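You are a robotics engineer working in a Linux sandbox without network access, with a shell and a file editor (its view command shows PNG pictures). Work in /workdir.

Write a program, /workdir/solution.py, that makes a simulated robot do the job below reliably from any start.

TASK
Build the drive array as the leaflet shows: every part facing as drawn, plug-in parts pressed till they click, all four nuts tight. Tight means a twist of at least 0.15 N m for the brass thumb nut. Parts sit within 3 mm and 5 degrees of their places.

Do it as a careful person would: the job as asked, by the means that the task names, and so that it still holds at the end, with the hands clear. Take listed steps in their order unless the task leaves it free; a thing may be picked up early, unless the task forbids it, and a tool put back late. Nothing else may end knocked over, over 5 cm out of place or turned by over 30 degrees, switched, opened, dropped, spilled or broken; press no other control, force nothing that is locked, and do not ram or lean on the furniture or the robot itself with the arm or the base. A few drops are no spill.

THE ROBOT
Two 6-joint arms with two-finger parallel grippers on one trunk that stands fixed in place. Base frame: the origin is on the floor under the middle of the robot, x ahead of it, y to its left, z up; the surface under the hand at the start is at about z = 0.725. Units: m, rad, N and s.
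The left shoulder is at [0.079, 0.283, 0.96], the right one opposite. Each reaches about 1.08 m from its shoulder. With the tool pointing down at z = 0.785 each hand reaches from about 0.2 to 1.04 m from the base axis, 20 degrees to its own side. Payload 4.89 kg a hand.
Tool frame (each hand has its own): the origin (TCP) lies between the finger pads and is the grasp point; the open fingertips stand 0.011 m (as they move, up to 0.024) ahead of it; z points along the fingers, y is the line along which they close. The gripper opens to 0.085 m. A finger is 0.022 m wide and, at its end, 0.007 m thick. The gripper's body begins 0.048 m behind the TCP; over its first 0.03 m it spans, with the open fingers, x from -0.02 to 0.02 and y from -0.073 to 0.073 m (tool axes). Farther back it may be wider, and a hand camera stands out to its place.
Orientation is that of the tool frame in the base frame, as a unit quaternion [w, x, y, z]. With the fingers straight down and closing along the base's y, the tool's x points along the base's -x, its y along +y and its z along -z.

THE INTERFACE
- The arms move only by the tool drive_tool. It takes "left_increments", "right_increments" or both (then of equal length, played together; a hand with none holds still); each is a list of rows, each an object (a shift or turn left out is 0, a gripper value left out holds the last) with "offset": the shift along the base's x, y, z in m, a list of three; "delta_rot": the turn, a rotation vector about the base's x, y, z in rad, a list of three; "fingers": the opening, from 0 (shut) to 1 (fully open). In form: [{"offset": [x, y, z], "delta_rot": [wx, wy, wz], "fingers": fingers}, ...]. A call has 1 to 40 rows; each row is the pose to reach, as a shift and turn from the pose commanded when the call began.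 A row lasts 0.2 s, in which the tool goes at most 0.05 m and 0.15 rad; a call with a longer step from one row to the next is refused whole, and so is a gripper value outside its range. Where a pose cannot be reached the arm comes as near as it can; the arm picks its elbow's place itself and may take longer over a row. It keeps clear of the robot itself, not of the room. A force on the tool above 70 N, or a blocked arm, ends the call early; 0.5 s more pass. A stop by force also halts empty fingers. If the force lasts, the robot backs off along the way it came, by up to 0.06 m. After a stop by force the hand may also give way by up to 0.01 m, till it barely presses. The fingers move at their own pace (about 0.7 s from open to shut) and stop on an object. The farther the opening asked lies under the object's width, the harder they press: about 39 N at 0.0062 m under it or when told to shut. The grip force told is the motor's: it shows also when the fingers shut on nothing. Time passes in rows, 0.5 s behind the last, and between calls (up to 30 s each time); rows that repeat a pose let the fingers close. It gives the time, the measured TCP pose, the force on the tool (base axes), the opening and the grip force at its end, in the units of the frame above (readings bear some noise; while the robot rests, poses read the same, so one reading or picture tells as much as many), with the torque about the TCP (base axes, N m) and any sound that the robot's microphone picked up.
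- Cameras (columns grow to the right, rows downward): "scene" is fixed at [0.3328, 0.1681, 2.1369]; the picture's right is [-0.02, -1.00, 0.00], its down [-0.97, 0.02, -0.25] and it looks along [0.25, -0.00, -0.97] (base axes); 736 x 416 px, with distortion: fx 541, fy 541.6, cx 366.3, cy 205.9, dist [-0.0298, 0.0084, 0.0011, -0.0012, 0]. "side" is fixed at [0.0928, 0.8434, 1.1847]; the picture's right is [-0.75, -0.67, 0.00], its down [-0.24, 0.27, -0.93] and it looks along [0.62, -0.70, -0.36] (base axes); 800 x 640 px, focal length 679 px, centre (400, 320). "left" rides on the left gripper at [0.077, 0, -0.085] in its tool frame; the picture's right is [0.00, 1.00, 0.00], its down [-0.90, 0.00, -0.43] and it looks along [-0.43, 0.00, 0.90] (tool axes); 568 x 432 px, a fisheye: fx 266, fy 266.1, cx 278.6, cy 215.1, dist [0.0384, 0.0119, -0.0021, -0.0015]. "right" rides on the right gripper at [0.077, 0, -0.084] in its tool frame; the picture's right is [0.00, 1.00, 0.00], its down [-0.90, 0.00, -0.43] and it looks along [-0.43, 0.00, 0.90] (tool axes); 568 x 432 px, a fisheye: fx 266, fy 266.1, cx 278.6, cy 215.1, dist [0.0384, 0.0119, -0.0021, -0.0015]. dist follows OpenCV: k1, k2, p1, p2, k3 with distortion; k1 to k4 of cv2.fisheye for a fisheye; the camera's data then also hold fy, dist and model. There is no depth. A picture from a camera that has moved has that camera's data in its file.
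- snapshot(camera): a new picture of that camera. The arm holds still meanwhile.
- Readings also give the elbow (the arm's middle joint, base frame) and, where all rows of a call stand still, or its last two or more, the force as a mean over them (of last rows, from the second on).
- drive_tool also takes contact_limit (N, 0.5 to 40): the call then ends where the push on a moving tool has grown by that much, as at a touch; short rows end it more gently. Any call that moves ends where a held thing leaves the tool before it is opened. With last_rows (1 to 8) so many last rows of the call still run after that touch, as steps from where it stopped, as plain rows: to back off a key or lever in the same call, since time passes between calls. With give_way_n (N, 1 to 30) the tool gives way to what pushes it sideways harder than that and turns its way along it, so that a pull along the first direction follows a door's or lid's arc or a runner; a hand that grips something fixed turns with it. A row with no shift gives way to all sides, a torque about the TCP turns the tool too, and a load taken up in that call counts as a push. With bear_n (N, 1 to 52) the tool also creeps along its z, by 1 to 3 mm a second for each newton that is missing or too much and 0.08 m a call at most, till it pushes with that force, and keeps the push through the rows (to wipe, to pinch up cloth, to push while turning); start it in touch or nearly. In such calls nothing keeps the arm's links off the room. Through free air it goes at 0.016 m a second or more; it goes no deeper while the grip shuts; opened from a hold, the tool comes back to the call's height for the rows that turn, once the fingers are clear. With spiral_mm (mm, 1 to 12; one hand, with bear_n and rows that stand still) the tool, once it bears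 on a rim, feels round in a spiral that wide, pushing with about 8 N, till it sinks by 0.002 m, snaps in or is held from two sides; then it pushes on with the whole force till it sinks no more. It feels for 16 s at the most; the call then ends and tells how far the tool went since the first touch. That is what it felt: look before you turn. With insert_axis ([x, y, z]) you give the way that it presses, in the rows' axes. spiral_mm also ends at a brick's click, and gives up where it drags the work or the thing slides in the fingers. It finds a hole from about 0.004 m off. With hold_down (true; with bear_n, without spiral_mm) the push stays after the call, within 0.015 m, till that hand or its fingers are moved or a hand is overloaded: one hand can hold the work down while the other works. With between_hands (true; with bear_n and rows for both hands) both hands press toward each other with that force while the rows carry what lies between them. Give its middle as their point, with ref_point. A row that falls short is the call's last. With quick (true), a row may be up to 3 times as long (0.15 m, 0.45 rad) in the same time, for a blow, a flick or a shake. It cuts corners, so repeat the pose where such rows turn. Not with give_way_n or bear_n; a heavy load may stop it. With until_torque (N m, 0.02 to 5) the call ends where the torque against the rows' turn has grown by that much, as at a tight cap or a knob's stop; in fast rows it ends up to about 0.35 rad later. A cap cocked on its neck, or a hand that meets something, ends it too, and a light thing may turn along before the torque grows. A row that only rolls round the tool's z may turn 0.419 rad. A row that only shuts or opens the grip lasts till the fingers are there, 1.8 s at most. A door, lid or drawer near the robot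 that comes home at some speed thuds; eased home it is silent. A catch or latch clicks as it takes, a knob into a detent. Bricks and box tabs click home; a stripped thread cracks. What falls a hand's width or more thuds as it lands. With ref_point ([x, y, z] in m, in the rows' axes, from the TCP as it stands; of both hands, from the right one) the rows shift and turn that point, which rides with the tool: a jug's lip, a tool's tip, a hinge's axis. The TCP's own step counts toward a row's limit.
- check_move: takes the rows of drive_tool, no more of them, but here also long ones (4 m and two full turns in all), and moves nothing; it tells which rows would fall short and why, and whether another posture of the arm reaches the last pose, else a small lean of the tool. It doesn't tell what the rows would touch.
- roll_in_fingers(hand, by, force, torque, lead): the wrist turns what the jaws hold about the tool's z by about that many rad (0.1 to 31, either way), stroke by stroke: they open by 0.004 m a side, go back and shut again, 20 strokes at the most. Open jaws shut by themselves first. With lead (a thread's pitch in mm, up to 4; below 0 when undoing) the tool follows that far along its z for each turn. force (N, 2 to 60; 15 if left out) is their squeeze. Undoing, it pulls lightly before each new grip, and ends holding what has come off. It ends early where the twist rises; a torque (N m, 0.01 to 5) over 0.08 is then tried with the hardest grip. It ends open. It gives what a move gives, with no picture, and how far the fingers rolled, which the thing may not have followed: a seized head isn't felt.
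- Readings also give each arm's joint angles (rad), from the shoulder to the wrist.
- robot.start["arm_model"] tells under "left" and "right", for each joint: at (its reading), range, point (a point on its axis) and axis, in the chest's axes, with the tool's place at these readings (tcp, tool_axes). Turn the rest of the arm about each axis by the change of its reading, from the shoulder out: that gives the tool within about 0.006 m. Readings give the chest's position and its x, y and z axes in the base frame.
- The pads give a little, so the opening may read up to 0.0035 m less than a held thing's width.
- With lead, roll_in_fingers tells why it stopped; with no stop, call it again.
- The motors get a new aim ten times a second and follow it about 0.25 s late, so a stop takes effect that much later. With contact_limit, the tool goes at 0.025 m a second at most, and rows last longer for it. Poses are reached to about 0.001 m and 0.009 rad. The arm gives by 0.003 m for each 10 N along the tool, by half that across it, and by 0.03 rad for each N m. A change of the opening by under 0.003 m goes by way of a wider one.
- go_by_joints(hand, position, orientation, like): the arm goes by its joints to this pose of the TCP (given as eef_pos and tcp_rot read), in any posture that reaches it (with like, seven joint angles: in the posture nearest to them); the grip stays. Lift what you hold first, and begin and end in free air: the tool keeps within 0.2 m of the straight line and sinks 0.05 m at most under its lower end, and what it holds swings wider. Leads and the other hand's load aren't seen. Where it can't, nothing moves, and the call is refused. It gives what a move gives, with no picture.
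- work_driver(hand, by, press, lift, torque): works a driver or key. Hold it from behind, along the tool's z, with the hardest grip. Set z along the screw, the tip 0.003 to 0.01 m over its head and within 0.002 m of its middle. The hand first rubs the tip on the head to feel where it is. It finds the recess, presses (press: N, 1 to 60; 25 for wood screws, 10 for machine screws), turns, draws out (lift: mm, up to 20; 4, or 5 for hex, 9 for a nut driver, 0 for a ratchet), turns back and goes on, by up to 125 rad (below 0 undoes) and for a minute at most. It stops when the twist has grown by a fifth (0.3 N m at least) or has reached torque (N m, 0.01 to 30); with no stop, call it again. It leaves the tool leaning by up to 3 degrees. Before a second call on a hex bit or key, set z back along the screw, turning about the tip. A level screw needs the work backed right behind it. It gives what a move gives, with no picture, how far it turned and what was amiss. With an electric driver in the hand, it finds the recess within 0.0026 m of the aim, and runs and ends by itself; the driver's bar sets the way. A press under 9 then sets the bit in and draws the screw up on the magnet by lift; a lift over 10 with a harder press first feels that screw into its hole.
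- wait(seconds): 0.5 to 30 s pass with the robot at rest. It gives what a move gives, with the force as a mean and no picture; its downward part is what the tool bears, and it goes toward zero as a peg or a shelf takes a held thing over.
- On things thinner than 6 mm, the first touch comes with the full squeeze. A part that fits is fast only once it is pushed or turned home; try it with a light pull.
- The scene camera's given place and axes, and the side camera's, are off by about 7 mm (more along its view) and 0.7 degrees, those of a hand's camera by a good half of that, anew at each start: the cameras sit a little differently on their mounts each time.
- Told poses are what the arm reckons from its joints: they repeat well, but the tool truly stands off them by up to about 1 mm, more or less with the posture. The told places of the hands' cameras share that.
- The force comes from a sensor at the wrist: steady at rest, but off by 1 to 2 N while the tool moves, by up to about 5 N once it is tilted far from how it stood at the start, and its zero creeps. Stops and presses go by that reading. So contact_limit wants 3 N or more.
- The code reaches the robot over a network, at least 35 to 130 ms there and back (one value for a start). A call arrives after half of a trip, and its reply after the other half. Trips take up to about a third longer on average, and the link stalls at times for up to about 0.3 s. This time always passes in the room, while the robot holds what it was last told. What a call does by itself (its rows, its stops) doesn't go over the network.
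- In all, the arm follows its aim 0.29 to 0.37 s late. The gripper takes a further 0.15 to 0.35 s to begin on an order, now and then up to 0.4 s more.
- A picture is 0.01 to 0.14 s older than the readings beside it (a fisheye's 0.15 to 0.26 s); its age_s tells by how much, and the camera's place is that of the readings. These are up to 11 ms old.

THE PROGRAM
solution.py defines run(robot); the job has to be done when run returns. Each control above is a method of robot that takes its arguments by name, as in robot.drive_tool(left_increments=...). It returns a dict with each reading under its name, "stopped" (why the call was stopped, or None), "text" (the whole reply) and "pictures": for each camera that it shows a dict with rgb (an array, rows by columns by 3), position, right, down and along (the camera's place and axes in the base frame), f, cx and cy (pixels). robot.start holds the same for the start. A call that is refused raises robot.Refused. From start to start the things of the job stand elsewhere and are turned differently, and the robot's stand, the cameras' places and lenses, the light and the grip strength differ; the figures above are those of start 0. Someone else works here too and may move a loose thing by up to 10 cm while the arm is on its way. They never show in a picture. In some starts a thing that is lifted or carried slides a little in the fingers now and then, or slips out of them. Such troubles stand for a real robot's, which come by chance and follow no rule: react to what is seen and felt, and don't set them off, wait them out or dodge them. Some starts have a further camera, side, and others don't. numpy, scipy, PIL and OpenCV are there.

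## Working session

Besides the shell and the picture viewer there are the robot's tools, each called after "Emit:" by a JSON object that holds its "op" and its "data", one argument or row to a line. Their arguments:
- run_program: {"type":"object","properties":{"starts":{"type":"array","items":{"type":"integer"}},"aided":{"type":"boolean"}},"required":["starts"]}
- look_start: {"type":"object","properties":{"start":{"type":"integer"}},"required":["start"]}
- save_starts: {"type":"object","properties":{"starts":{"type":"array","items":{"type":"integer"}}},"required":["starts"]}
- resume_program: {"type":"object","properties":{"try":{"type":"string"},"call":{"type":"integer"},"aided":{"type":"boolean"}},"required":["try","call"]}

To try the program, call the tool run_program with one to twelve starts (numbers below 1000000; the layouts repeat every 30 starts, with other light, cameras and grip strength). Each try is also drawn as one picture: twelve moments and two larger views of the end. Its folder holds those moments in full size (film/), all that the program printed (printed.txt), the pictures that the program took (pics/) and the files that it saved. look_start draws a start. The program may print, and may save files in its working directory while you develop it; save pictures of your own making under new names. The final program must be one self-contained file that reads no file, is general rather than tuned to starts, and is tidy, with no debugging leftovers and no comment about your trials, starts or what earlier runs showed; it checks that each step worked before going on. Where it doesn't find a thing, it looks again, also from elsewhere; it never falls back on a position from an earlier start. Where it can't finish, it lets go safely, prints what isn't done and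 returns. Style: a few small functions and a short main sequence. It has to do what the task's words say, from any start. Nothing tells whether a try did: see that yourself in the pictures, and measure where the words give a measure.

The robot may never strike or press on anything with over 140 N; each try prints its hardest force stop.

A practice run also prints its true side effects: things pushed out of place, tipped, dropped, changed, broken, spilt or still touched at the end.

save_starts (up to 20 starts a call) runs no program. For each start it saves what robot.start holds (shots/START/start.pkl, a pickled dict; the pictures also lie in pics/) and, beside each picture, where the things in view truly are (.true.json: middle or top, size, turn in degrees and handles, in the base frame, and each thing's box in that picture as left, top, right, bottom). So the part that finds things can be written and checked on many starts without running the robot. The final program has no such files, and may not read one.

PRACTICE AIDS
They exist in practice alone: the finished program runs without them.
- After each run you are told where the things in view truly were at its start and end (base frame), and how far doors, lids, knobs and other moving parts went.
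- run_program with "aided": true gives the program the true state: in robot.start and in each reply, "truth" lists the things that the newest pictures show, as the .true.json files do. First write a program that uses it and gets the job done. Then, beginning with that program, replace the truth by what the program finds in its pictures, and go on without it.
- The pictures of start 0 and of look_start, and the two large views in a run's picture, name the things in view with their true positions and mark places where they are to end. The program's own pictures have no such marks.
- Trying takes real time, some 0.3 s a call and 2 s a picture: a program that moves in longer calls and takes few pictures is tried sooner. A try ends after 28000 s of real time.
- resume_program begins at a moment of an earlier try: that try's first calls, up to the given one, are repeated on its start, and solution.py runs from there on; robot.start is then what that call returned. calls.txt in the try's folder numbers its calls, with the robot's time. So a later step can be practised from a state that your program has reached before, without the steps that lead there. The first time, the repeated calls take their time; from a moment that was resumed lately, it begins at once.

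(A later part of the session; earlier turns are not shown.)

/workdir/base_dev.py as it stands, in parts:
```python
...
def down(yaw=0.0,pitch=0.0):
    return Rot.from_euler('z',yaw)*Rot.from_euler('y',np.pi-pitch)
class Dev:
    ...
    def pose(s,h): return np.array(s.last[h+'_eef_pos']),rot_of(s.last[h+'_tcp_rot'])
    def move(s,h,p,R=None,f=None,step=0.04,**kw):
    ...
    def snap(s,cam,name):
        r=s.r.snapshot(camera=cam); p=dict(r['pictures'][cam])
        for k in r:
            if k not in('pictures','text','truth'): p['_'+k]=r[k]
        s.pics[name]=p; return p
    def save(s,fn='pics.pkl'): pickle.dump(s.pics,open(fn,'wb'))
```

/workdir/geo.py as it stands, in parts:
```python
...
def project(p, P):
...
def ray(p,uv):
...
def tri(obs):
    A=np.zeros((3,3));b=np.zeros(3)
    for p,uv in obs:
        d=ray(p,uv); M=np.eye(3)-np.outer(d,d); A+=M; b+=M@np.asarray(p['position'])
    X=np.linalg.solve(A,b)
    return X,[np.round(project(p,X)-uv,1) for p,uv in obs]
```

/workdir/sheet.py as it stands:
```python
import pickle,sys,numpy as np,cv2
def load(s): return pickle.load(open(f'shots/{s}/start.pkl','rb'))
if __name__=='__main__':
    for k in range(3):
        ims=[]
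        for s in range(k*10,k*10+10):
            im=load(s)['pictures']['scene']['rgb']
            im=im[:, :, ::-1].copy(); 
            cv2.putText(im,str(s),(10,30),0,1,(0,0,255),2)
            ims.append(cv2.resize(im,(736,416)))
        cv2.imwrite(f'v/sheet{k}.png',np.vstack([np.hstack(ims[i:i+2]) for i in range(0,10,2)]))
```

View /workdir/v/leaf.png

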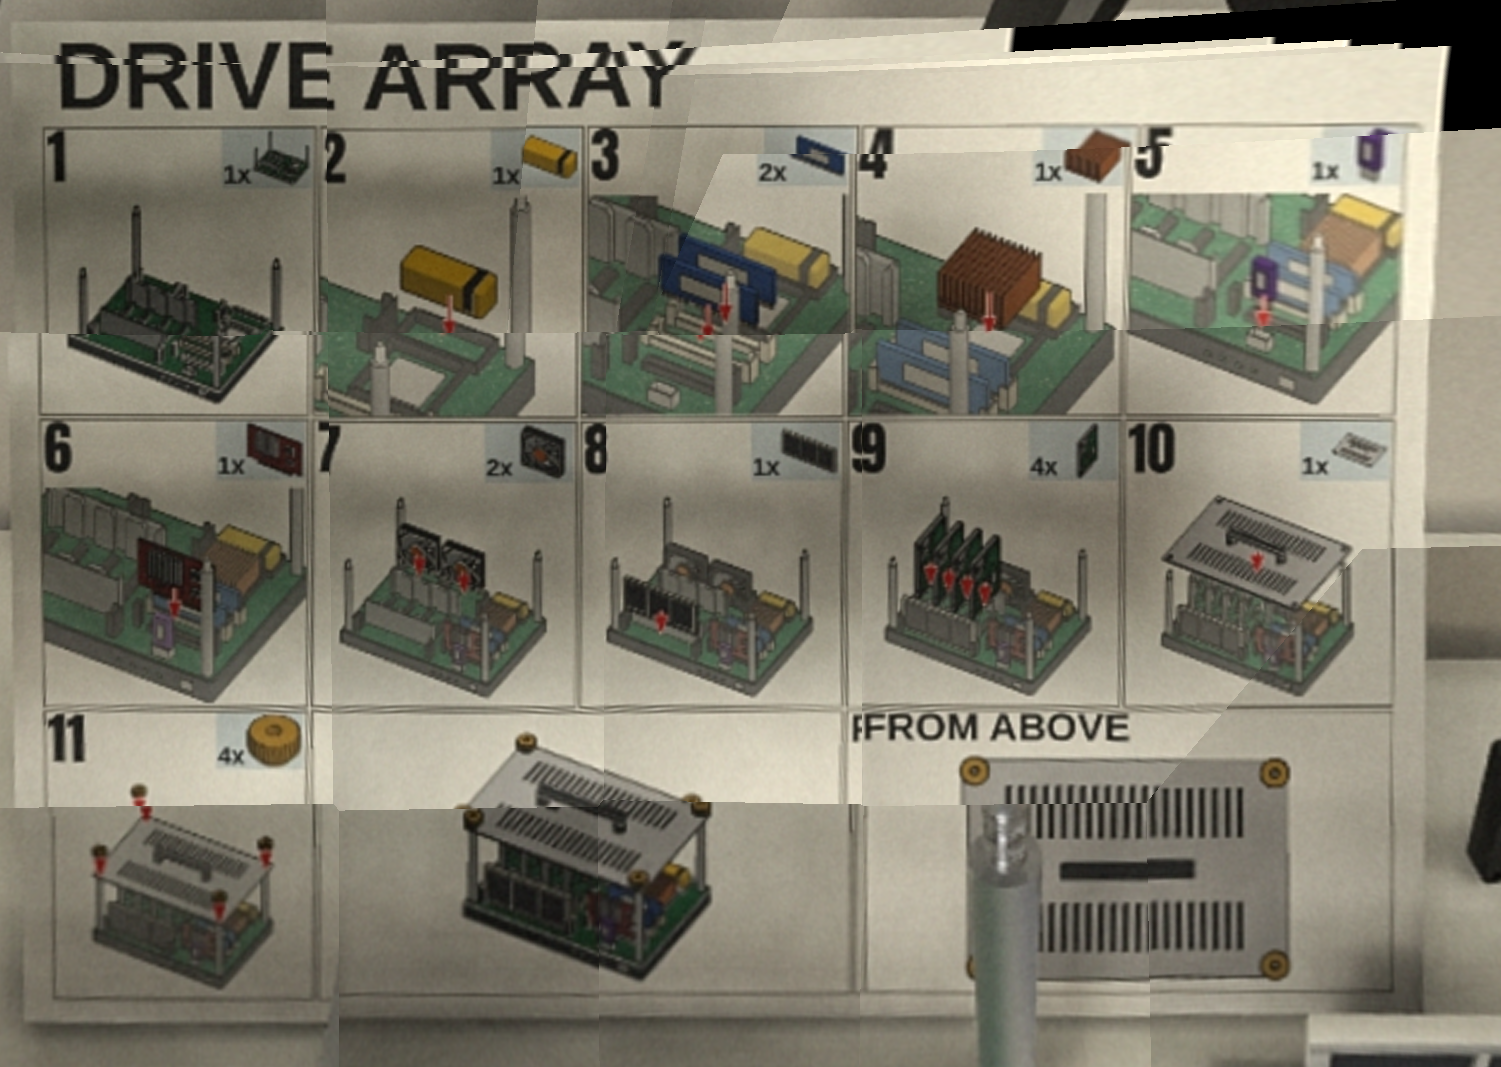

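```bash
cd /workdir; python3 -c "
import pickle,numpy as np,cv2
P=pickle.load(open('runs/003_start0/pics.pkl','rb'))
im=np.vstack([cv2.resize(P[k]['rgb'][::-1,::-1,::-1][100:],None,fx=2.4,fy=2.4,interpolation=cv2.INTER_CUBIC) for k in ['base0','base1']])
cv2.imwrite('v/a.png',im)"
```

```text
(no output)
```

View /workdir/v/a.png

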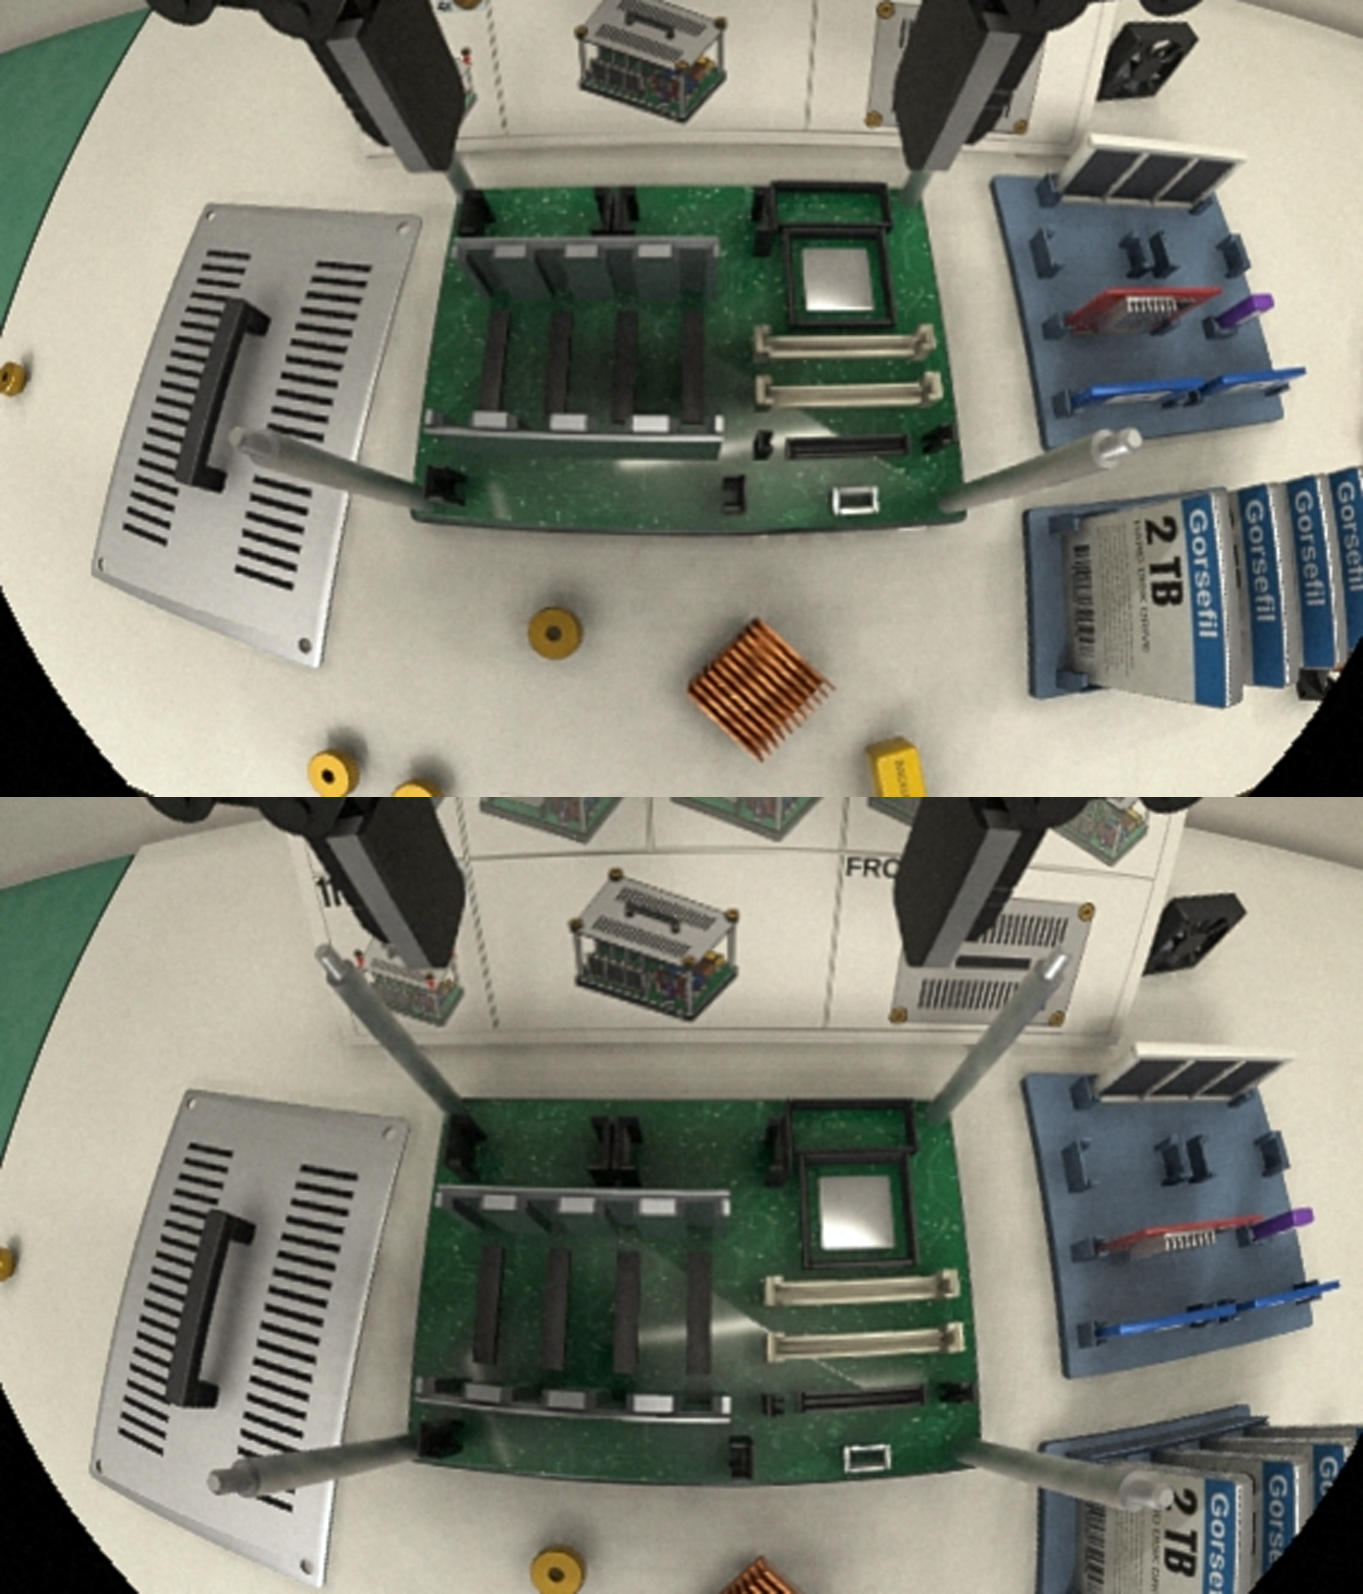

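```bash
cd /workdir; cat > ortho.py <<'E'
import numpy as np,cv2
from geo import *
from sheet import load
def ortho(p,z,x0=0.45,x1=1.2,y0=-0.5,y1=0.7,res=0.002):
    X,Y=np.meshgrid(np.arange(x1,x0,-res),np.arange(y1,y0,-res),indexing='ij')
    uv=project(p,np.stack([X,Y,np.full_like(X,z)],-1)).astype(np.float32)
    return cv2.remap(p['rgb'],uv[...,0],uv[...,1],cv2.INTER_LINEAR),X,Y
if __name__=='__main__':
  ims=[]
  for s in range(30):
    p=load(s)['pictures']['scene']
    im,X,Y=ortho(p,0.737,0.2,1.25,-1.0,0.8)
    f=im.astype(float); g=(f[...,1]-np.maximum(f[...,0],f[...,2]))/(f[...,1]+10)
    m=cv2.morphologyEx(((g>0.12)&(f[...,1]<110)).astype(np.uint8),cv2.MORPH_CLOSE,np.ones((9,9)))
    best=None
    for c in cv2.findContours(m,cv2.RETR_EXTERNAL,cv2.CHAIN_APPROX_SIMPLE)[0]:
        (u,v),(a,b),t=cv2.minAreaRect(c)
        if a<b: a,b,t=b,a,t-90
        e=abs(a-115)+abs(b-80)
        if best is None or e<best[0]: best=(e,1.25-v*.002,0.8-u*.002,-t,a*2,b*2)
    _,x,y,t,a,b=best
    t=np.radians(t); R=np.array([[np.cos(t),-np.sin(t)],[np.sin(t),np.cos(t)]])
    pts={'BL':(.07,.105),'BR':(.07,-.105),'FL':(-.07,.105),'FR':(-.07,-.105)}
    print(s,np.round(best[1:],3),' '.join(f"{k} {np.linalg.norm(R@v+[x-.06,y-.42]):.2f}/{np.linalg.norm(R@v+[x-.06,y+.42]):.2f}" for k,v in pts.items()))
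E
python3 ortho.py
```

```text
0 [ 8.14e-01  1.48e-01 -0.00e+00  2.28e+02  1.56e+02] BL 0.84/1.06 BR 0.91/0.95 FL 0.70/0.96 FR 0.78/0.83
1 [ 8.28e-01  1.04e-01 -0.00e+00  2.28e+02  1.60e+02] BL 0.86/1.05 BR 0.94/0.94 FL 0.73/0.94 FR 0.82/0.81
2 [ 8.17e-01  2.60e-02 -0.00e+00  2.28e+02  1.58e+02] BL 0.88/0.99 BR 0.97/0.89 FL 0.75/0.88 FR 0.85/0.77
3 [ 8.26e-01  1.61e-01 -0.00e+00  2.30e+02  1.60e+02] BL 0.85/1.08 BR 0.91/0.96 FL 0.71/0.98 FR 0.79/0.84
4 [  0.714  -0.507 -45.    230.517 159.806] BL 1.19/0.78 BR 1.22/0.66 FL 1.05/0.68 FR 1.09/0.54
5 [ 9.32e-01  8.80e-02 -0.00e+00  2.32e+02  1.64e+02] BL 0.97/1.12 BR 1.04/1.02 FL 0.83/1.01 FR 0.91/0.90
6 [ 8.75e-01  8.20e-02 -0.00e+00  2.32e+02  1.58e+02] BL 0.92/1.07 BR 0.99/0.97 FL 0.78/0.96 FR 0.87/0.84
7 [ 8.33e-01  1.54e-01 -0.00e+00  2.32e+02  1.62e+02] BL 0.86/1.08 BR 0.92/0.96 FL 0.72/0.98 FR 0.79/0.85
8 [ 8.17e-01  1.92e-01 -0.00e+00  2.28e+02  1.58e+02] BL 0.84/1.09 BR 0.89/0.97 FL 0.70/0.99 FR 0.76/0.85
9 [8.21000e-01 4.70000e-02 6.44000e-01 2.27154e+02 1.57001e+02] BL 0.87/1.01 BR 0.96/0.91 FL 0.74/0.90 FR 0.84/0.78
10 [ 8.31e-01  1.06e-01 -0.00e+00  2.32e+02  1.62e+02] BL 0.87/1.05 BR 0.94/0.94 FL 0.73/0.94 FR 0.82/0.82
11 [ 8.25000e-01  2.02000e-01 -6.23000e-01  2.32421e+02  1.61230e+02] BL 0.84/1.11 BR 0.89/0.98 FL 0.71/1.01 FR 0.77/0.87
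12 [ 8.15e-01  1.56e-01 -0.00e+00  2.32e+02  1.66e+02] BL 0.84/1.07 BR 0.90/0.95 FL 0.70/0.97 FR 0.78/0.83
13 [ 8.09000e-01  1.02000e-01 -1.14600e+00  2.30474e+02  1.61648e+02] BL 0.85/1.03 BR 0.92/0.92 FL 0.71/0.93 FR 0.80/0.80
14 [ 8.15e-01  1.42e-01 -0.00e+00  2.24e+02  1.54e+02] BL 0.84/1.06 BR 0.91/0.94 FL 0.71/0.96 FR 0.78/0.82
15 [  0.806   0.243  -0.    230.    160.   ] BL 0.82/1.12 BR 0.86/0.99 FL 0.68/1.02 FR 0.73/0.88
16 [ 8.82e-01  4.60e-02 -0.00e+00  2.32e+02  1.60e+02] BL 0.93/1.06 BR 1.01/0.96 FL 0.80/0.94 FR 0.89/0.83
17 [ 8.06e-01  1.54e-01 -0.00e+00  2.28e+02  1.56e+02] BL 0.83/1.06 BR 0.90/0.94 FL 0.69/0.96 FR 0.77/0.82
18 [ 8.15e-01  1.47e-01 -0.00e+00  2.30e+02  1.58e+02] BL 0.84/1.06 BR 0.91/0.95 FL 0.71/0.96 FR 0.78/0.83
19 [8.83e-01 5.30e-02 0.00e+00 2.30e+02 1.62e+02] BL 0.93/1.06 BR 1.01/0.97 FL 0.80/0.95 FR 0.89/0.84
20 [ 8.18e-01  2.10e-01 -0.00e+00  2.28e+02  1.60e+02] BL 0.83/1.11 BR 0.89/0.98 FL 0.70/1.01 FR 0.76/0.87
21 [ 8.22e-01  1.47e-01 -0.00e+00  2.30e+02  1.60e+02] BL 0.85/1.07 BR 0.91/0.95 FL 0.71/0.96 FR 0.79/0.83
22 [8.03000e-01 4.50000e-02 1.19300e+00 2.27992e+02 1.58466e+02] BL 0.85/0.99 BR 0.95/0.89 FL 0.72/0.88 FR 0.83/0.76
23 [ 8.12e-01  1.95e-01 -0.00e+00  2.26e+02  1.56e+02] BL 0.83/1.09 BR 0.89/0.97 FL 0.69/0.99 FR 0.76/0.85
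24 [  0.811   0.254  -0.    224.    154.   ] BL 0.82/1.13 BR 0.86/1.00 FL 0.68/1.03 FR 0.73/0.89
25 [ 8.29e-01  1.50e-01 -0.00e+00  2.28e+02  1.58e+02] BL 0.86/1.08 BR 0.92/0.96 FL 0.72/0.97 FR 0.79/0.84
26 [ 8.08e-01  1.49e-01 -0.00e+00  2.26e+02  1.56e+02] BL 0.83/1.06 BR 0.90/0.94 FL 0.70/0.96 FR 0.78/0.82
27 [8.16000e-01 1.61000e-01 5.35000e-01 2.30981e+02 1.58049e+02] BL 0.84/1.07 BR 0.90/0.95 FL 0.70/0.97 FR 0.78/0.84
28 [9.16e-01 1.04e-01 0.00e+00 2.28e+02 1.56e+02] BL 0.95/1.12 BR 1.02/1.02 FL 0.81/1.01 FR 0.89/0.89
29 [ 8.28000e-01  2.90000e-02 -1.27300e+00  2.28432e+02  1.58583e+02] BL 0.89/1.01 BR 0.97/0.90 FL 0.76/0.89 FR 0.85/0.78
```

```bash
cd /workdir; python3 -c "
import pickle,numpy as np,cv2
from geo import *
from sheet import load
P=pickle.load(open('runs/003_start0/pics.pkl','rb'))
def c(x,y,k): 
    y-=797*k; return np.array([567-((x+.5)/2.4-.5),431-100-((y+.5)/2.4-.5)])
for n,a,b in [('FLtip',(236,436),(219,1480)),('FRtip',(1133,437),(1163,1497)),('usb',(856,500),(867,1458)),('cpu',(838,280),(856,1213)),('cage',(568,422),(567,1397)),('nut',(554,633),(556,1573)),('hole',(305,645),(305,1566))]:
    print(n,tri([(P['base0'],c(*a,0)),(P['base1'],c(*b,1))]))
im=load(0)['pictures']['side']['rgb']
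cv2.imwrite('v/a.png',np.hstack([cv2.resize((255*(im[0:220,x:x+180,::-1]/255.)**.5).astype(np.uint8),None,fx=3.5,fy=3.5,interpolation=cv2.INTER_CUBIC) for x in (215,500)]))
"
```

```text
FLtip (array([0.74421959, 0.25981293, 0.86934559]), [array([-1.9, -0.3]), array([2. , 0.2])])
FRtip (array([0.7429455 , 0.04593646, 0.87257563]), [array([ 0.3, -0.2]), array([-0.3,  0.2])])
usb (array([0.74495694, 0.08626693, 0.75615679]), [array([-0.2, -0.1]), array([0.2, 0.1])])
cpu (array([0.8428755 , 0.08336538, 0.74708216]), [array([-0.2, -0.2]), array([0.2, 0.3])])
cage (array([0.77064664, 0.1922124 , 0.78587815]), [array([-0.8, -0.1]), array([0.8, 0.1])])
nut (array([0.69257294, 0.20548999, 0.73220812]), [array([-0.4,  0. ]), array([ 0.4, -0. ])])
hole (array([0.67224849, 0.32476012, 0.72478892]), [array([-0.2,  0.1]), array([ 0.2, -0.1])])
```

View /workdir/v/a.png

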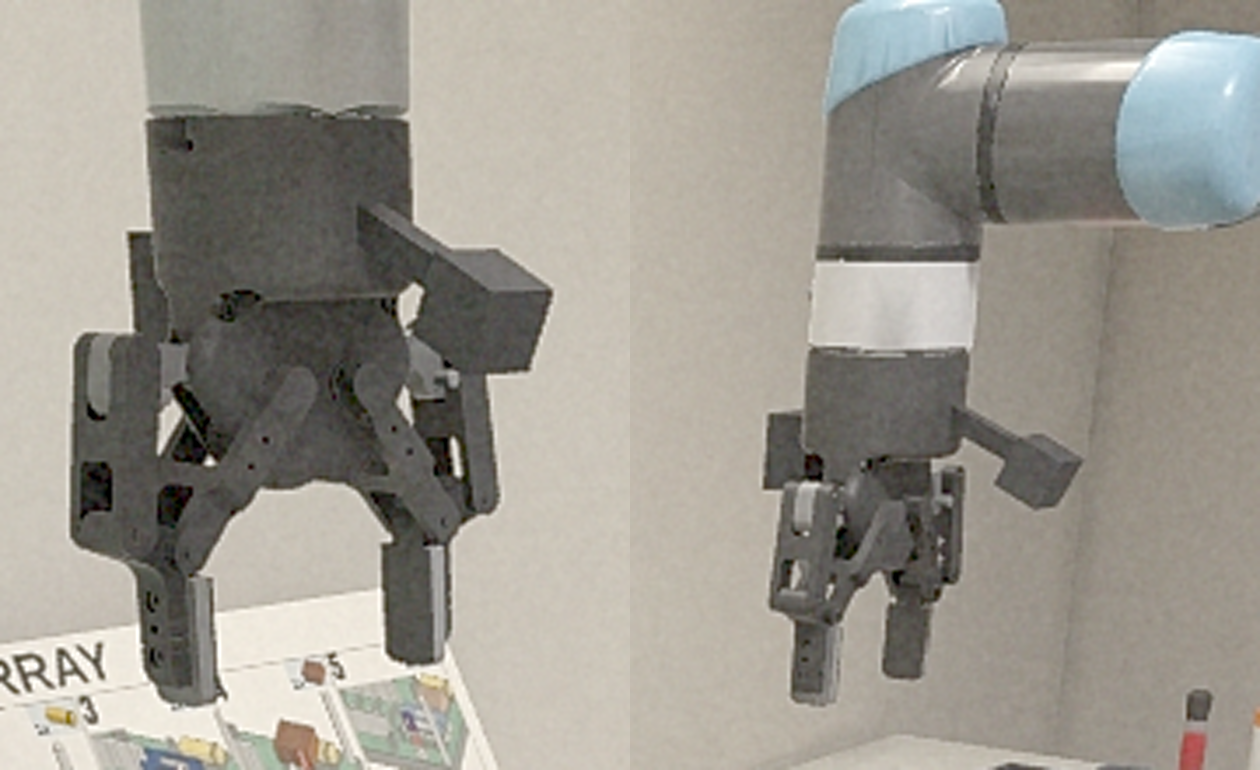

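```bash
cd /workdir; cat base_dev.py > solution.py; cat >> solution.py <<'E'
def run(robot):
    D=Dev(robot)
    D.move('right',[0.55,-0.35,1.05])
    B=np.array([0.811,0.254])
    def view(h,c,yaw,z,name,pitch=0,f=1):
        R=down(np.radians(yaw),np.radians(pitch))
        D.move(h,np.array([c[0],c[1],z]),R,f=f)
        D.snap(h,name)
    D.move('left',[0.7,0.254,0.95],down())
    for i in range(3):
        r=robot.wait(seconds=0.5); print(r['left_eef_pos'],r['left_tcp_rot'])
    for i in range(6):
        r=robot.drive_tool(left_increments=[{'offset':[0.0003,0,0]}]); print(r['left_eef_pos'],r['left_tcp_rot'],r['time_s'])
    D.last=r
    k=0
    for yaw,offs in [(0,[(-.03,0),(.03,.06),(.03,-.06),(.09,-.06),(.09,.06)]),(-45,[(0,0)]),(-90,[(0,.04),(-.04,-.04),(.04,-.04),(0,-.12)]),(-160,[(0,0),(-.05,-.06),(-.05,.06)]),(-60,[(0,-.05)]),(45,[(0,0)]),(90,[(0,-.04),(-.04,.03),(.04,.03),(0,.12)]),(160,[(0,-.05),(-.08,0)])]:
        for o in offs:
            view('left',B+o,yaw,0.905,f'b{k}'); k+=1
    view('left',B,60,0.95,f'b{k}'); k+=1
    view('left',B-[.13,0],0,0.92,f'b{k}'); k+=1
    view('left',B-[.13,.06],0,0.86,f'b{k}',pitch=25); k+=1
    view('left',B-[.13,-.06],0,0.86,f'b{k}',pitch=25); k+=1
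    D.move('left',[0.68,0.254,0.95],down())
    for f in (0.75,0.5,0.25,0.12,0):
        D.move('left',[0.75,0.45,0.95],down(),f=f); D.last=robot.wait(seconds=1); print(f,D.last['left_opening'],D.last['left_grasp_force']); D.snap('left',f'f{f}'); D.snap('side',f's{f}')
    # is the base loose?
    D.move('left',[B[0]+0.0,B[1]+0.135,0.92],down(),f=0)
    D.move('left',[B[0]+0.0,B[1]+0.135,0.756],down(),f=0,step=0.02)
    print(D.last['left_wrist_force'])
    for i in range(4):
        p=D.pose('left')[0]
        r=D.move('left',p+[0,-0.012,0],step=0.004,contact_limit=15); print(r['left_wrist_force'],r['stopped'])
    p=D.pose('left')[0]
    D.move('left',p+[0,0.01,0]); D.move('left',p+[0,0.01,0.17])
    view('left',B+[0.03,0],0,0.905,'after')
    D.save()
E
```

```text
(no output)
```

Emit:
{"op": "run_program", "data": {
  "starts": [24]
}}

```text
start 24: the program ran to its end; ended at 90 s after 92 calls; force stops 0; side effects: none; picture: runs/004_start24/film.png
truly, at the start (base frame, m): cooling fan middle [0.984, -0.073, 0.755], turned 160.0 degrees; cooling fan middle [0.732, 0.037, 0.755], turned -98.0 degrees; dust filter middle [0.9, 0.0, 0.761], turned -90.0 degrees; top plate middle [0.818, 0.479, 0.739], turned 3.0 degrees; backup battery middle [0.609, 0.268, 0.735], turned 107.0 degrees; memory module middle [0.784, 0.041, 0.748], turned -90.0 degrees; memory module middle [0.784, -0.041, 0.748], turned -90.0 degrees; copper heat sink middle [0.636, 0.51, 0.737], turned -14.0 degrees; boot stick middle [0.82, -0.042, 0.753], turned -90.0 degrees; controller card middle [0.818, 0.038, 0.76], turned -90.0 degrees; array drive middle [0.656, 0.186, 0.783], turned -95.0 degrees; array drive middle [0.653, 0.158, 0.783], turned -95.0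 degrees; array drive middle [0.651, 0.13, 0.783], turned -95.0 degrees; array drive middle [0.649, 0.102, 0.783], turned -95.0 degrees; brass thumb nut middle [0.621, 0.419, 0.732], turned 68.0 degrees; brass thumb nut middle [0.668, 0.381, 0.732], turned -176.0 degrees
truly, at the end (base frame, m): cooling fan middle [0.984, -0.073, 0.755], turned 160.0 degrees; cooling fan middle [0.732, 0.037, 0.755], turned -98.0 degrees; dust filter middle [0.9, 0.0, 0.761], turned -90.0 degrees; top plate middle [0.789, 0.519, 0.739], turned 0.0 degrees; backup battery middle [0.609, 0.268, 0.735], turned 107.0 degrees; memory module middle [0.784, 0.041, 0.748], turned -90.0 degrees; memory module middle [0.784, -0.041, 0.748], turned -90.0 degrees; copper heat sink middle [0.636, 0.51, 0.737], turned -14.0 degrees; boot stick middle [0.82, -0.042, 0.753], turned -90.0 degrees; controller card middle [0.818, 0.038, 0.76], turned -90.0 degrees; array drive middle [0.656, 0.186, 0.783], turned -95.0 degrees; array drive middle [0.653, 0.158, 0.783], turned -95.0 degrees; array drive middle [0.651, 0.13, 0.783], turned -95.0 degrees; array drive middle [0.649, 0.102, 0.783], turned -95.0 degrees; brass thumb nut middle [0.621, 0.419, 0.732], turned 68.0 degrees; brass thumb nut middle [0.668, 0.381, 0.732], turned -176.0 degrees
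> [0.7307, 0.2536, 0.9053] None [] 1.02
move left [0.811 0.254 0.95 ] -> [0.8111, 0.2539, 0.9502] None [] 2.15
move left [0.681 0.254 0.92 ] -> [0.6806, 0.2539, 0.9196] None [] 1.96
move left [0.681 0.194 0.86 ] -> [0.6815, 0.1945, 0.8608] None [] 1.14
move left [0.681 0.314 0.86 ] -> [0.681, 0.3141, 0.8596] None [] 1.06
move left [0.68  0.254 0.95 ] -> [0.6792, 0.2537, 0.9499] None [] 1.05
move left [0.75 0.45 0.95] -> [0.7508, 0.4504, 0.9502] None [] 1.35
0.75 0.0644 0.2
move left [0.75 0.45 0.95] -> [0.75, 0.4496, 0.95] None [] 1.04
0.5 0.0424 0.0
move left [0.75 0.45 0.95] -> [0.7501, 0.4496, 0.95] None [] 0.89
0.25 0.0212 0.1
move left [0.75 0.45 0.95] -> [0.7493, 0.4505, 0.9498] None [] 0.97
0.12 0.0104 0.0
move left [0.75 0.45 0.95] -> [0.7507, 0.4502, 0.9499] None [] 0.95
0 0.0 31.0
move left [0.811 0.389 0.92 ] -> [0.8111, 0.3886, 0.9195] None [] 1.01
move left [0.811 0.389 0.756] -> [0.8107, 0.3893, 0.7566] None [] 2.18
[-0.3, 0.1, -0.2]
move left [0.8107 0.3773 0.7566] -> [0.811, 0.3774, 0.7565] None [] 1.94
[0.1, 0.8, 0.1] None
move left [0.811  0.3654 0.7565] -> [0.8111, 0.3761, 0.7566] stopped in row 4 (left hand): the force on the tool changed by as much as was asked; the commanded pose now lies on the row's line, as far along as the tool got [] 1.11
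[0.2, -0.6, -0.6] stopped in row 4 (left hand): the force on the tool changed by as much as was asked; the commanded pose now lies on the row's line, as far along as the tool got
move left [0.8111 0.3641 0.7566] -> [0.8113, 0.3738, 0.7569] stopped in row 4 (left hand): the force on the tool changed by as much as was asked; the commanded pose now lies on the row's line, as far along as the tool got [] 1.16
[0.2, 0.3, -0.1] stopped in row 4 (left hand): the force on the tool changed by as much as was asked; the commanded pose now lies on the row's line, as far along as the tool got
move left [0.8113 0.3618 0.7569] -> [0.8111, 0.3712, 0.757] stopped in row 4 (left hand): the force on the tool changed by as much as was asked; the commanded pose now lies on the row's line, as far along as the tool got [] 1.28
[0.4, -0.3, -0.3] stopped in row 4 (left hand): the force on the tool changed by as much as was asked; the commanded pose now lies on the row's line, as far along as the tool got
move left [0.8111 0.3812 0.757 ] -> [0.8105, 0.3817, 0.7567] None [] 1.37
move left [0.8111 0.3812 0.927 ] -> [0.8108, 0.3816, 0.9273] None [] 1.31
move left [0.841 0.254 0.905] -> [0.8421, 0.2531, 0.9046] None [] 1.06
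```

```bash
cd /workdir; head -16 runs/004_start24/printed.txt; cat > ba.py <<'E'
import pickle,numpy as np,cv2,sys
from geo import *
from scipy.optimize import least_squares
from scipy.spatial.transform import Rotation as Rot
P=pickle.load(open('runs/004_start24/pics.pkl','rb'))
def orth(p,z,c=(0.811,0.254),w=(0.11,0.14),res=0.0004):
    X,Y=np.meshgrid(np.arange(c[0]+w[0],c[0]-w[0],-res),np.arange(c[1]+w[1],c[1]-w[1],-res),indexing='ij')
    uv=project(p,np.stack([X,Y,np.full_like(X,z)],-1)).astype(np.float32)
    return cv2.remap(p['rgb'],uv[...,0],uv[...,1],cv2.INTER_CUBIC)
a=orth(P['b1'],.745);b=orth(P['after'],.745);c=orth(P['b2'],.745);d=orth(P['b10'],.745)
cv2.imwrite('v/a.png',np.vstack([np.hstack([a,b]),np.hstack([c,d])])[...,::-1])
E
python3 ba.py
```

```text
move right [ 0.55 -0.35  1.05] -> [0.5501, -0.3497, 1.0504] None [] 1.78
move left [0.7   0.254 0.95 ] -> [0.6999, 0.2544, 0.9505] None [] 1.33
[0.7, 0.2545, 0.9502] [0.0, 0.001, 1.0, 0.0]
[0.7, 0.2545, 0.9502] [0.0, 0.001, 1.0, 0.0]
[0.7, 0.2545, 0.9502] [0.0, 0.001, 1.0, 0.0]
[0.7, 0.2545, 0.9502] [0.0, 0.001, 1.0, 0.0] 7.9
[0.7, 0.2545, 0.9502] [0.0, 0.001, 1.0, 0.0] 8.8
[0.7, 0.2545, 0.9502] [0.0, 0.001, 1.0, 0.0] 9.7
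[0.7013, 0.2544, 0.95] [0.0, 0.001, 1.0, 0.0] 10.6
[0.7013, 0.2544, 0.95] [0.0, 0.001, 1.0, 0.0] 11.5
[0.7013, 0.2544, 0.9501] [0.0, 0.001, 1.0, 0.0] 12.4
move left [0.781 0.254 0.905] -> [0.7809, 0.2533, 0.9046] None [] 0.92
move left [0.841 0.314 0.905] -> [0.8412, 0.3149, 0.9049] None [] 1.12
move left [0.841 0.194 0.905] -> [0.8414, 0.1935, 0.9049] None [] 1.14
move left [0.901 0.194 0.905] -> [0.9007, 0.1939, 0.9053] None [] 0.91
move left [0.901 0.314 0.905] -> [0.9013, 0.3147, 0.9052] None [] 1.08
```

View /workdir/v/a.png

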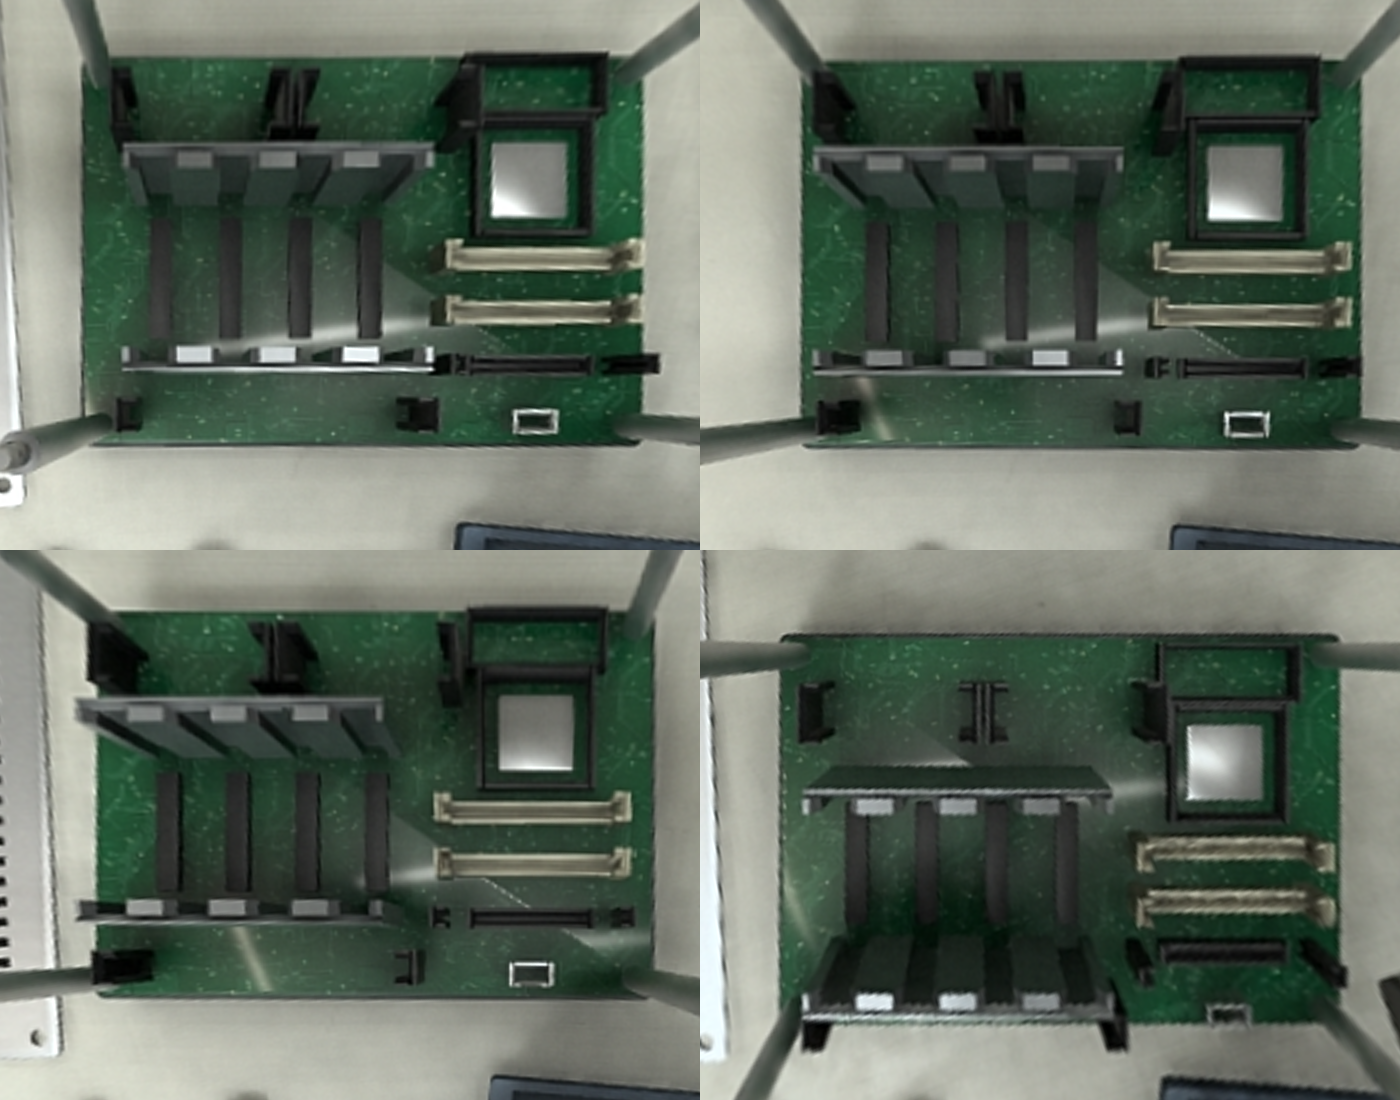

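```bash
cd /workdir; cat > ba.py <<'E'
import pickle,numpy as np,cv2,sys,itertools
from geo import *
from scipy.optimize import least_squares
from scipy.spatial.transform import Rotation as Rot
def axes(p):
    A=np.array([p['right'],p['down'],p['along']]).T; U,_,V=np.linalg.svd(A); return U@V
def corrected(p,h,j=np.zeros(6)):
    A=axes(p); q=dict(p); q['position']=np.asarray(p['position'])+A@h[:3]+j[:3]
    B=Rot.from_rotvec(j[3:]).as_matrix()@A@Rot.from_rotvec(h[3:]).as_matrix(); q['right'],q['down'],q['along']=B.T; return q
def orth(p,z,c,w,res=0.0005,yaw=0):
    X,Y=np.meshgrid(np.arange(w[0],-w[0],-res),np.arange(w[1],-w[1],-res),indexing='ij')
    cs,sn=np.cos(yaw),np.sin(yaw)
    uv=project(p,np.stack([c[0]+cs*X-sn*Y,c[1]+sn*X+cs*Y,np.full_like(X,z)],-1)).astype(np.float32)
    return cv2.remap(p['rgb'],uv[...,0],uv[...,1],cv2.INTER_CUBIC),uv
def bundle(P,keys,c,z=.745,w=(.2,.25),jit=0.0004):
    sift=cv2.SIFT_create(contrastThreshold=0.015); F={}
    for k in keys:
        im,uv=orth(P[k],z,c,w,0.0006)
        u,v=uv[...,0],uv[...,1]
        m=((v>5)&(v<255)&(np.hypot(u-279,v-215)<270))|((v<390)&(v>5)&(abs(u-279)<70))
        kp,de=sift.detectAndCompute(cv2.cvtColor(im,cv2.COLOR_RGB2GRAY),m.astype(np.uint8))
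        xy=np.array([q.pt for q in kp],np.float32)
        F[k]=(cv2.remap(uv,xy[None,:,0],xy[None,:,1],cv2.INTER_LINEAR)[0].astype(float),de,xy)
    M=[]
    for a,b in itertools.combinations(range(len(keys)),2):
        A,B=F[keys[a]],F[keys[b]]
        for m,n in cv2.BFMatcher().knnMatch(A[1],B[1],k=2):
            if m.distance<0.6*n.distance and np.linalg.norm(A[2][m.queryIdx]-B[2][m.trainIdx])<40: M.append((a,b,*A[0][m.queryIdx],*B[0][m.trainIdx]))
    M=np.array(M); ia,ib=M[:,0].astype(int),M[:,1].astype(int)
    p0=dict(P[keys[0]],right=[1,0,0],down=[0,1,0],along=[0,0,1]); ra,rb=ray(p0,M[:,2:4]),ray(p0,M[:,4:6])
    def cams(x): return [corrected(P[k],x[:6],x[6+6*i:12+6*i]) for i,k in enumerate(keys)]
    def res(x):
        C=cams(x); O=np.array([c['position'] for c in C]); R=np.array([axes(c) for c in C])
        da,db=np.einsum('nij,nj->ni',R[ia],ra),np.einsum('nij,nj->ni',R[ib],rb); t=O[ib]-O[ia]
        e=np.einsum('ni,ni->n',np.cross(da,db),t)/np.sqrt((np.cross(t,da)**2).sum(1)+(np.cross(t,db)**2).sum(1)+1e-12)*266/0.3
        e=np.sign(e)*np.sqrt(np.log1p(e*e/4)*4)
        return np.r_[e,x[:3]/.004,x[3:6]/.008,(x[6:].reshape(-1,6)/([jit]*3+[jit*2.5]*3)).ravel()]
    r=least_squares(res,np.zeros(6+6*len(keys)),x_scale=0.001)
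    print(len(M),'matches, median px',np.median(abs(r.fun[:len(M)]))*.3,'hand-eye',np.round(r.x[:6]*1000,2)); print('jitter rms',np.round(r.x[6:].reshape(-1,6).std(0)*1000,2))
    return dict(zip(keys,cams(r.x))),r.x[:6]
if __name__=='__main__':
    P=pickle.load(open('runs/004_start24/pics.pkl','rb'))
    keys=[k for k in P if k[0]=='b']
    C,h=bundle(P,keys,(0.811,0.254))
    pickle.dump((C,h),open('cal24.pkl','wb'))
    # height of the board and of the table by photo-consistency
    for name,c,w,zs in [('board',(0.86,0.29),(.012,.015),np.arange(.738,.752,.001)),('board2',(0.75,0.27),(.008,.03),np.arange(.738,.752,.001))]:
        for z in zs:
            G=[]
            for k in keys:
                im,uv=orth(C[k],z,c,w,0.0003); g=im[...,1].astype(float); g=cv2.GaussianBlur(g,(0,0),1.5)-cv2.GaussianBlur(g,(0,0),6); G.append(g/g.std())
            print(name,round(z,4),round(np.median(G,0).std(),3))
E
time python3 ba.py
```

```text
7256 matches, median px 0.1547886481478677 hand-eye [ 1.03 -2.92 -8.51  1.7   2.38  2.47]
jitter rms [0.35 0.45 0.34 1.1  0.76 1.02]
board 0.738 0.186
board 0.739 0.202
board 0.74 0.214
board 0.741 0.217
board 0.742 0.219
board 0.743 0.22
board 0.744 0.231
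board 0.745 0.255
board 0.746 0.284
board 0.747 0.303
board 0.748 0.307
board 0.749 0.305
board 0.75 0.303
board 0.751 0.301
board 0.752 0.301
board2 0.738 0.171
board2 0.739 0.166
board2 0.74 0.171
board2 0.741 0.187
board2 0.742 0.212
board2 0.743 0.234
board2 0.744 0.258
board2 0.745 0.302
board2 0.746 0.367
board2 0.747 0.377
board2 0.748 0.316
board2 0.749 0.264
board2 0.75 0.241
board2 0.751 0.22
board2 0.752 0.2
real	0m20.486s
user	0m33.629s
sys	0m0.809s
```

```bash
cd /workdir; cat > show.py <<'E'
import numpy as np,cv2
def gam(im,g=.6): return (255*(im/255.)**g).astype(np.uint8)
def crop(p,x0,y0,x1,y1,s,g=.6):
    return cv2.resize(gam(p['rgb'][::-1,::-1,::-1][y0:y1,x0:x1],g),None,fx=s,fy=s,interpolation=cv2.INTER_CUBIC)
def save(ims,cols=1,fn='v/a.png'):
    h=max(i.shape[0] for i in ims);w=max(i.shape[1] for i in ims)
    ims=[np.pad(i,((0,h-i.shape[0]),(0,w-i.shape[1]),(0,0))) for i in ims]
    while len(ims)%cols: ims.append(ims[0]*0)
    cv2.imwrite(fn,np.vstack([np.hstack(ims[i:i+cols]) for i in range(0,len(ims),cols)]))
E
python3 -c "
import pickle
from show import *
from ba import *
C,h=pickle.load(open('cal24.pkl','rb')); print(list(C))
save([crop(C['b23'],60,110,480,330,3.3),crop(C['b9'],60,170,480,420,3.3)])
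"
```

```text
['b0', 'b1', 'b2', 'b3', 'b4', 'b5', 'b6', 'b7', 'b8', 'b9', 'b10', 'b11', 'b12', 'b13', 'b14', 'b15', 'b16', 'b17', 'b18', 'b19', 'b20', 'b21', 'b22', 'b23', 'b24']
```

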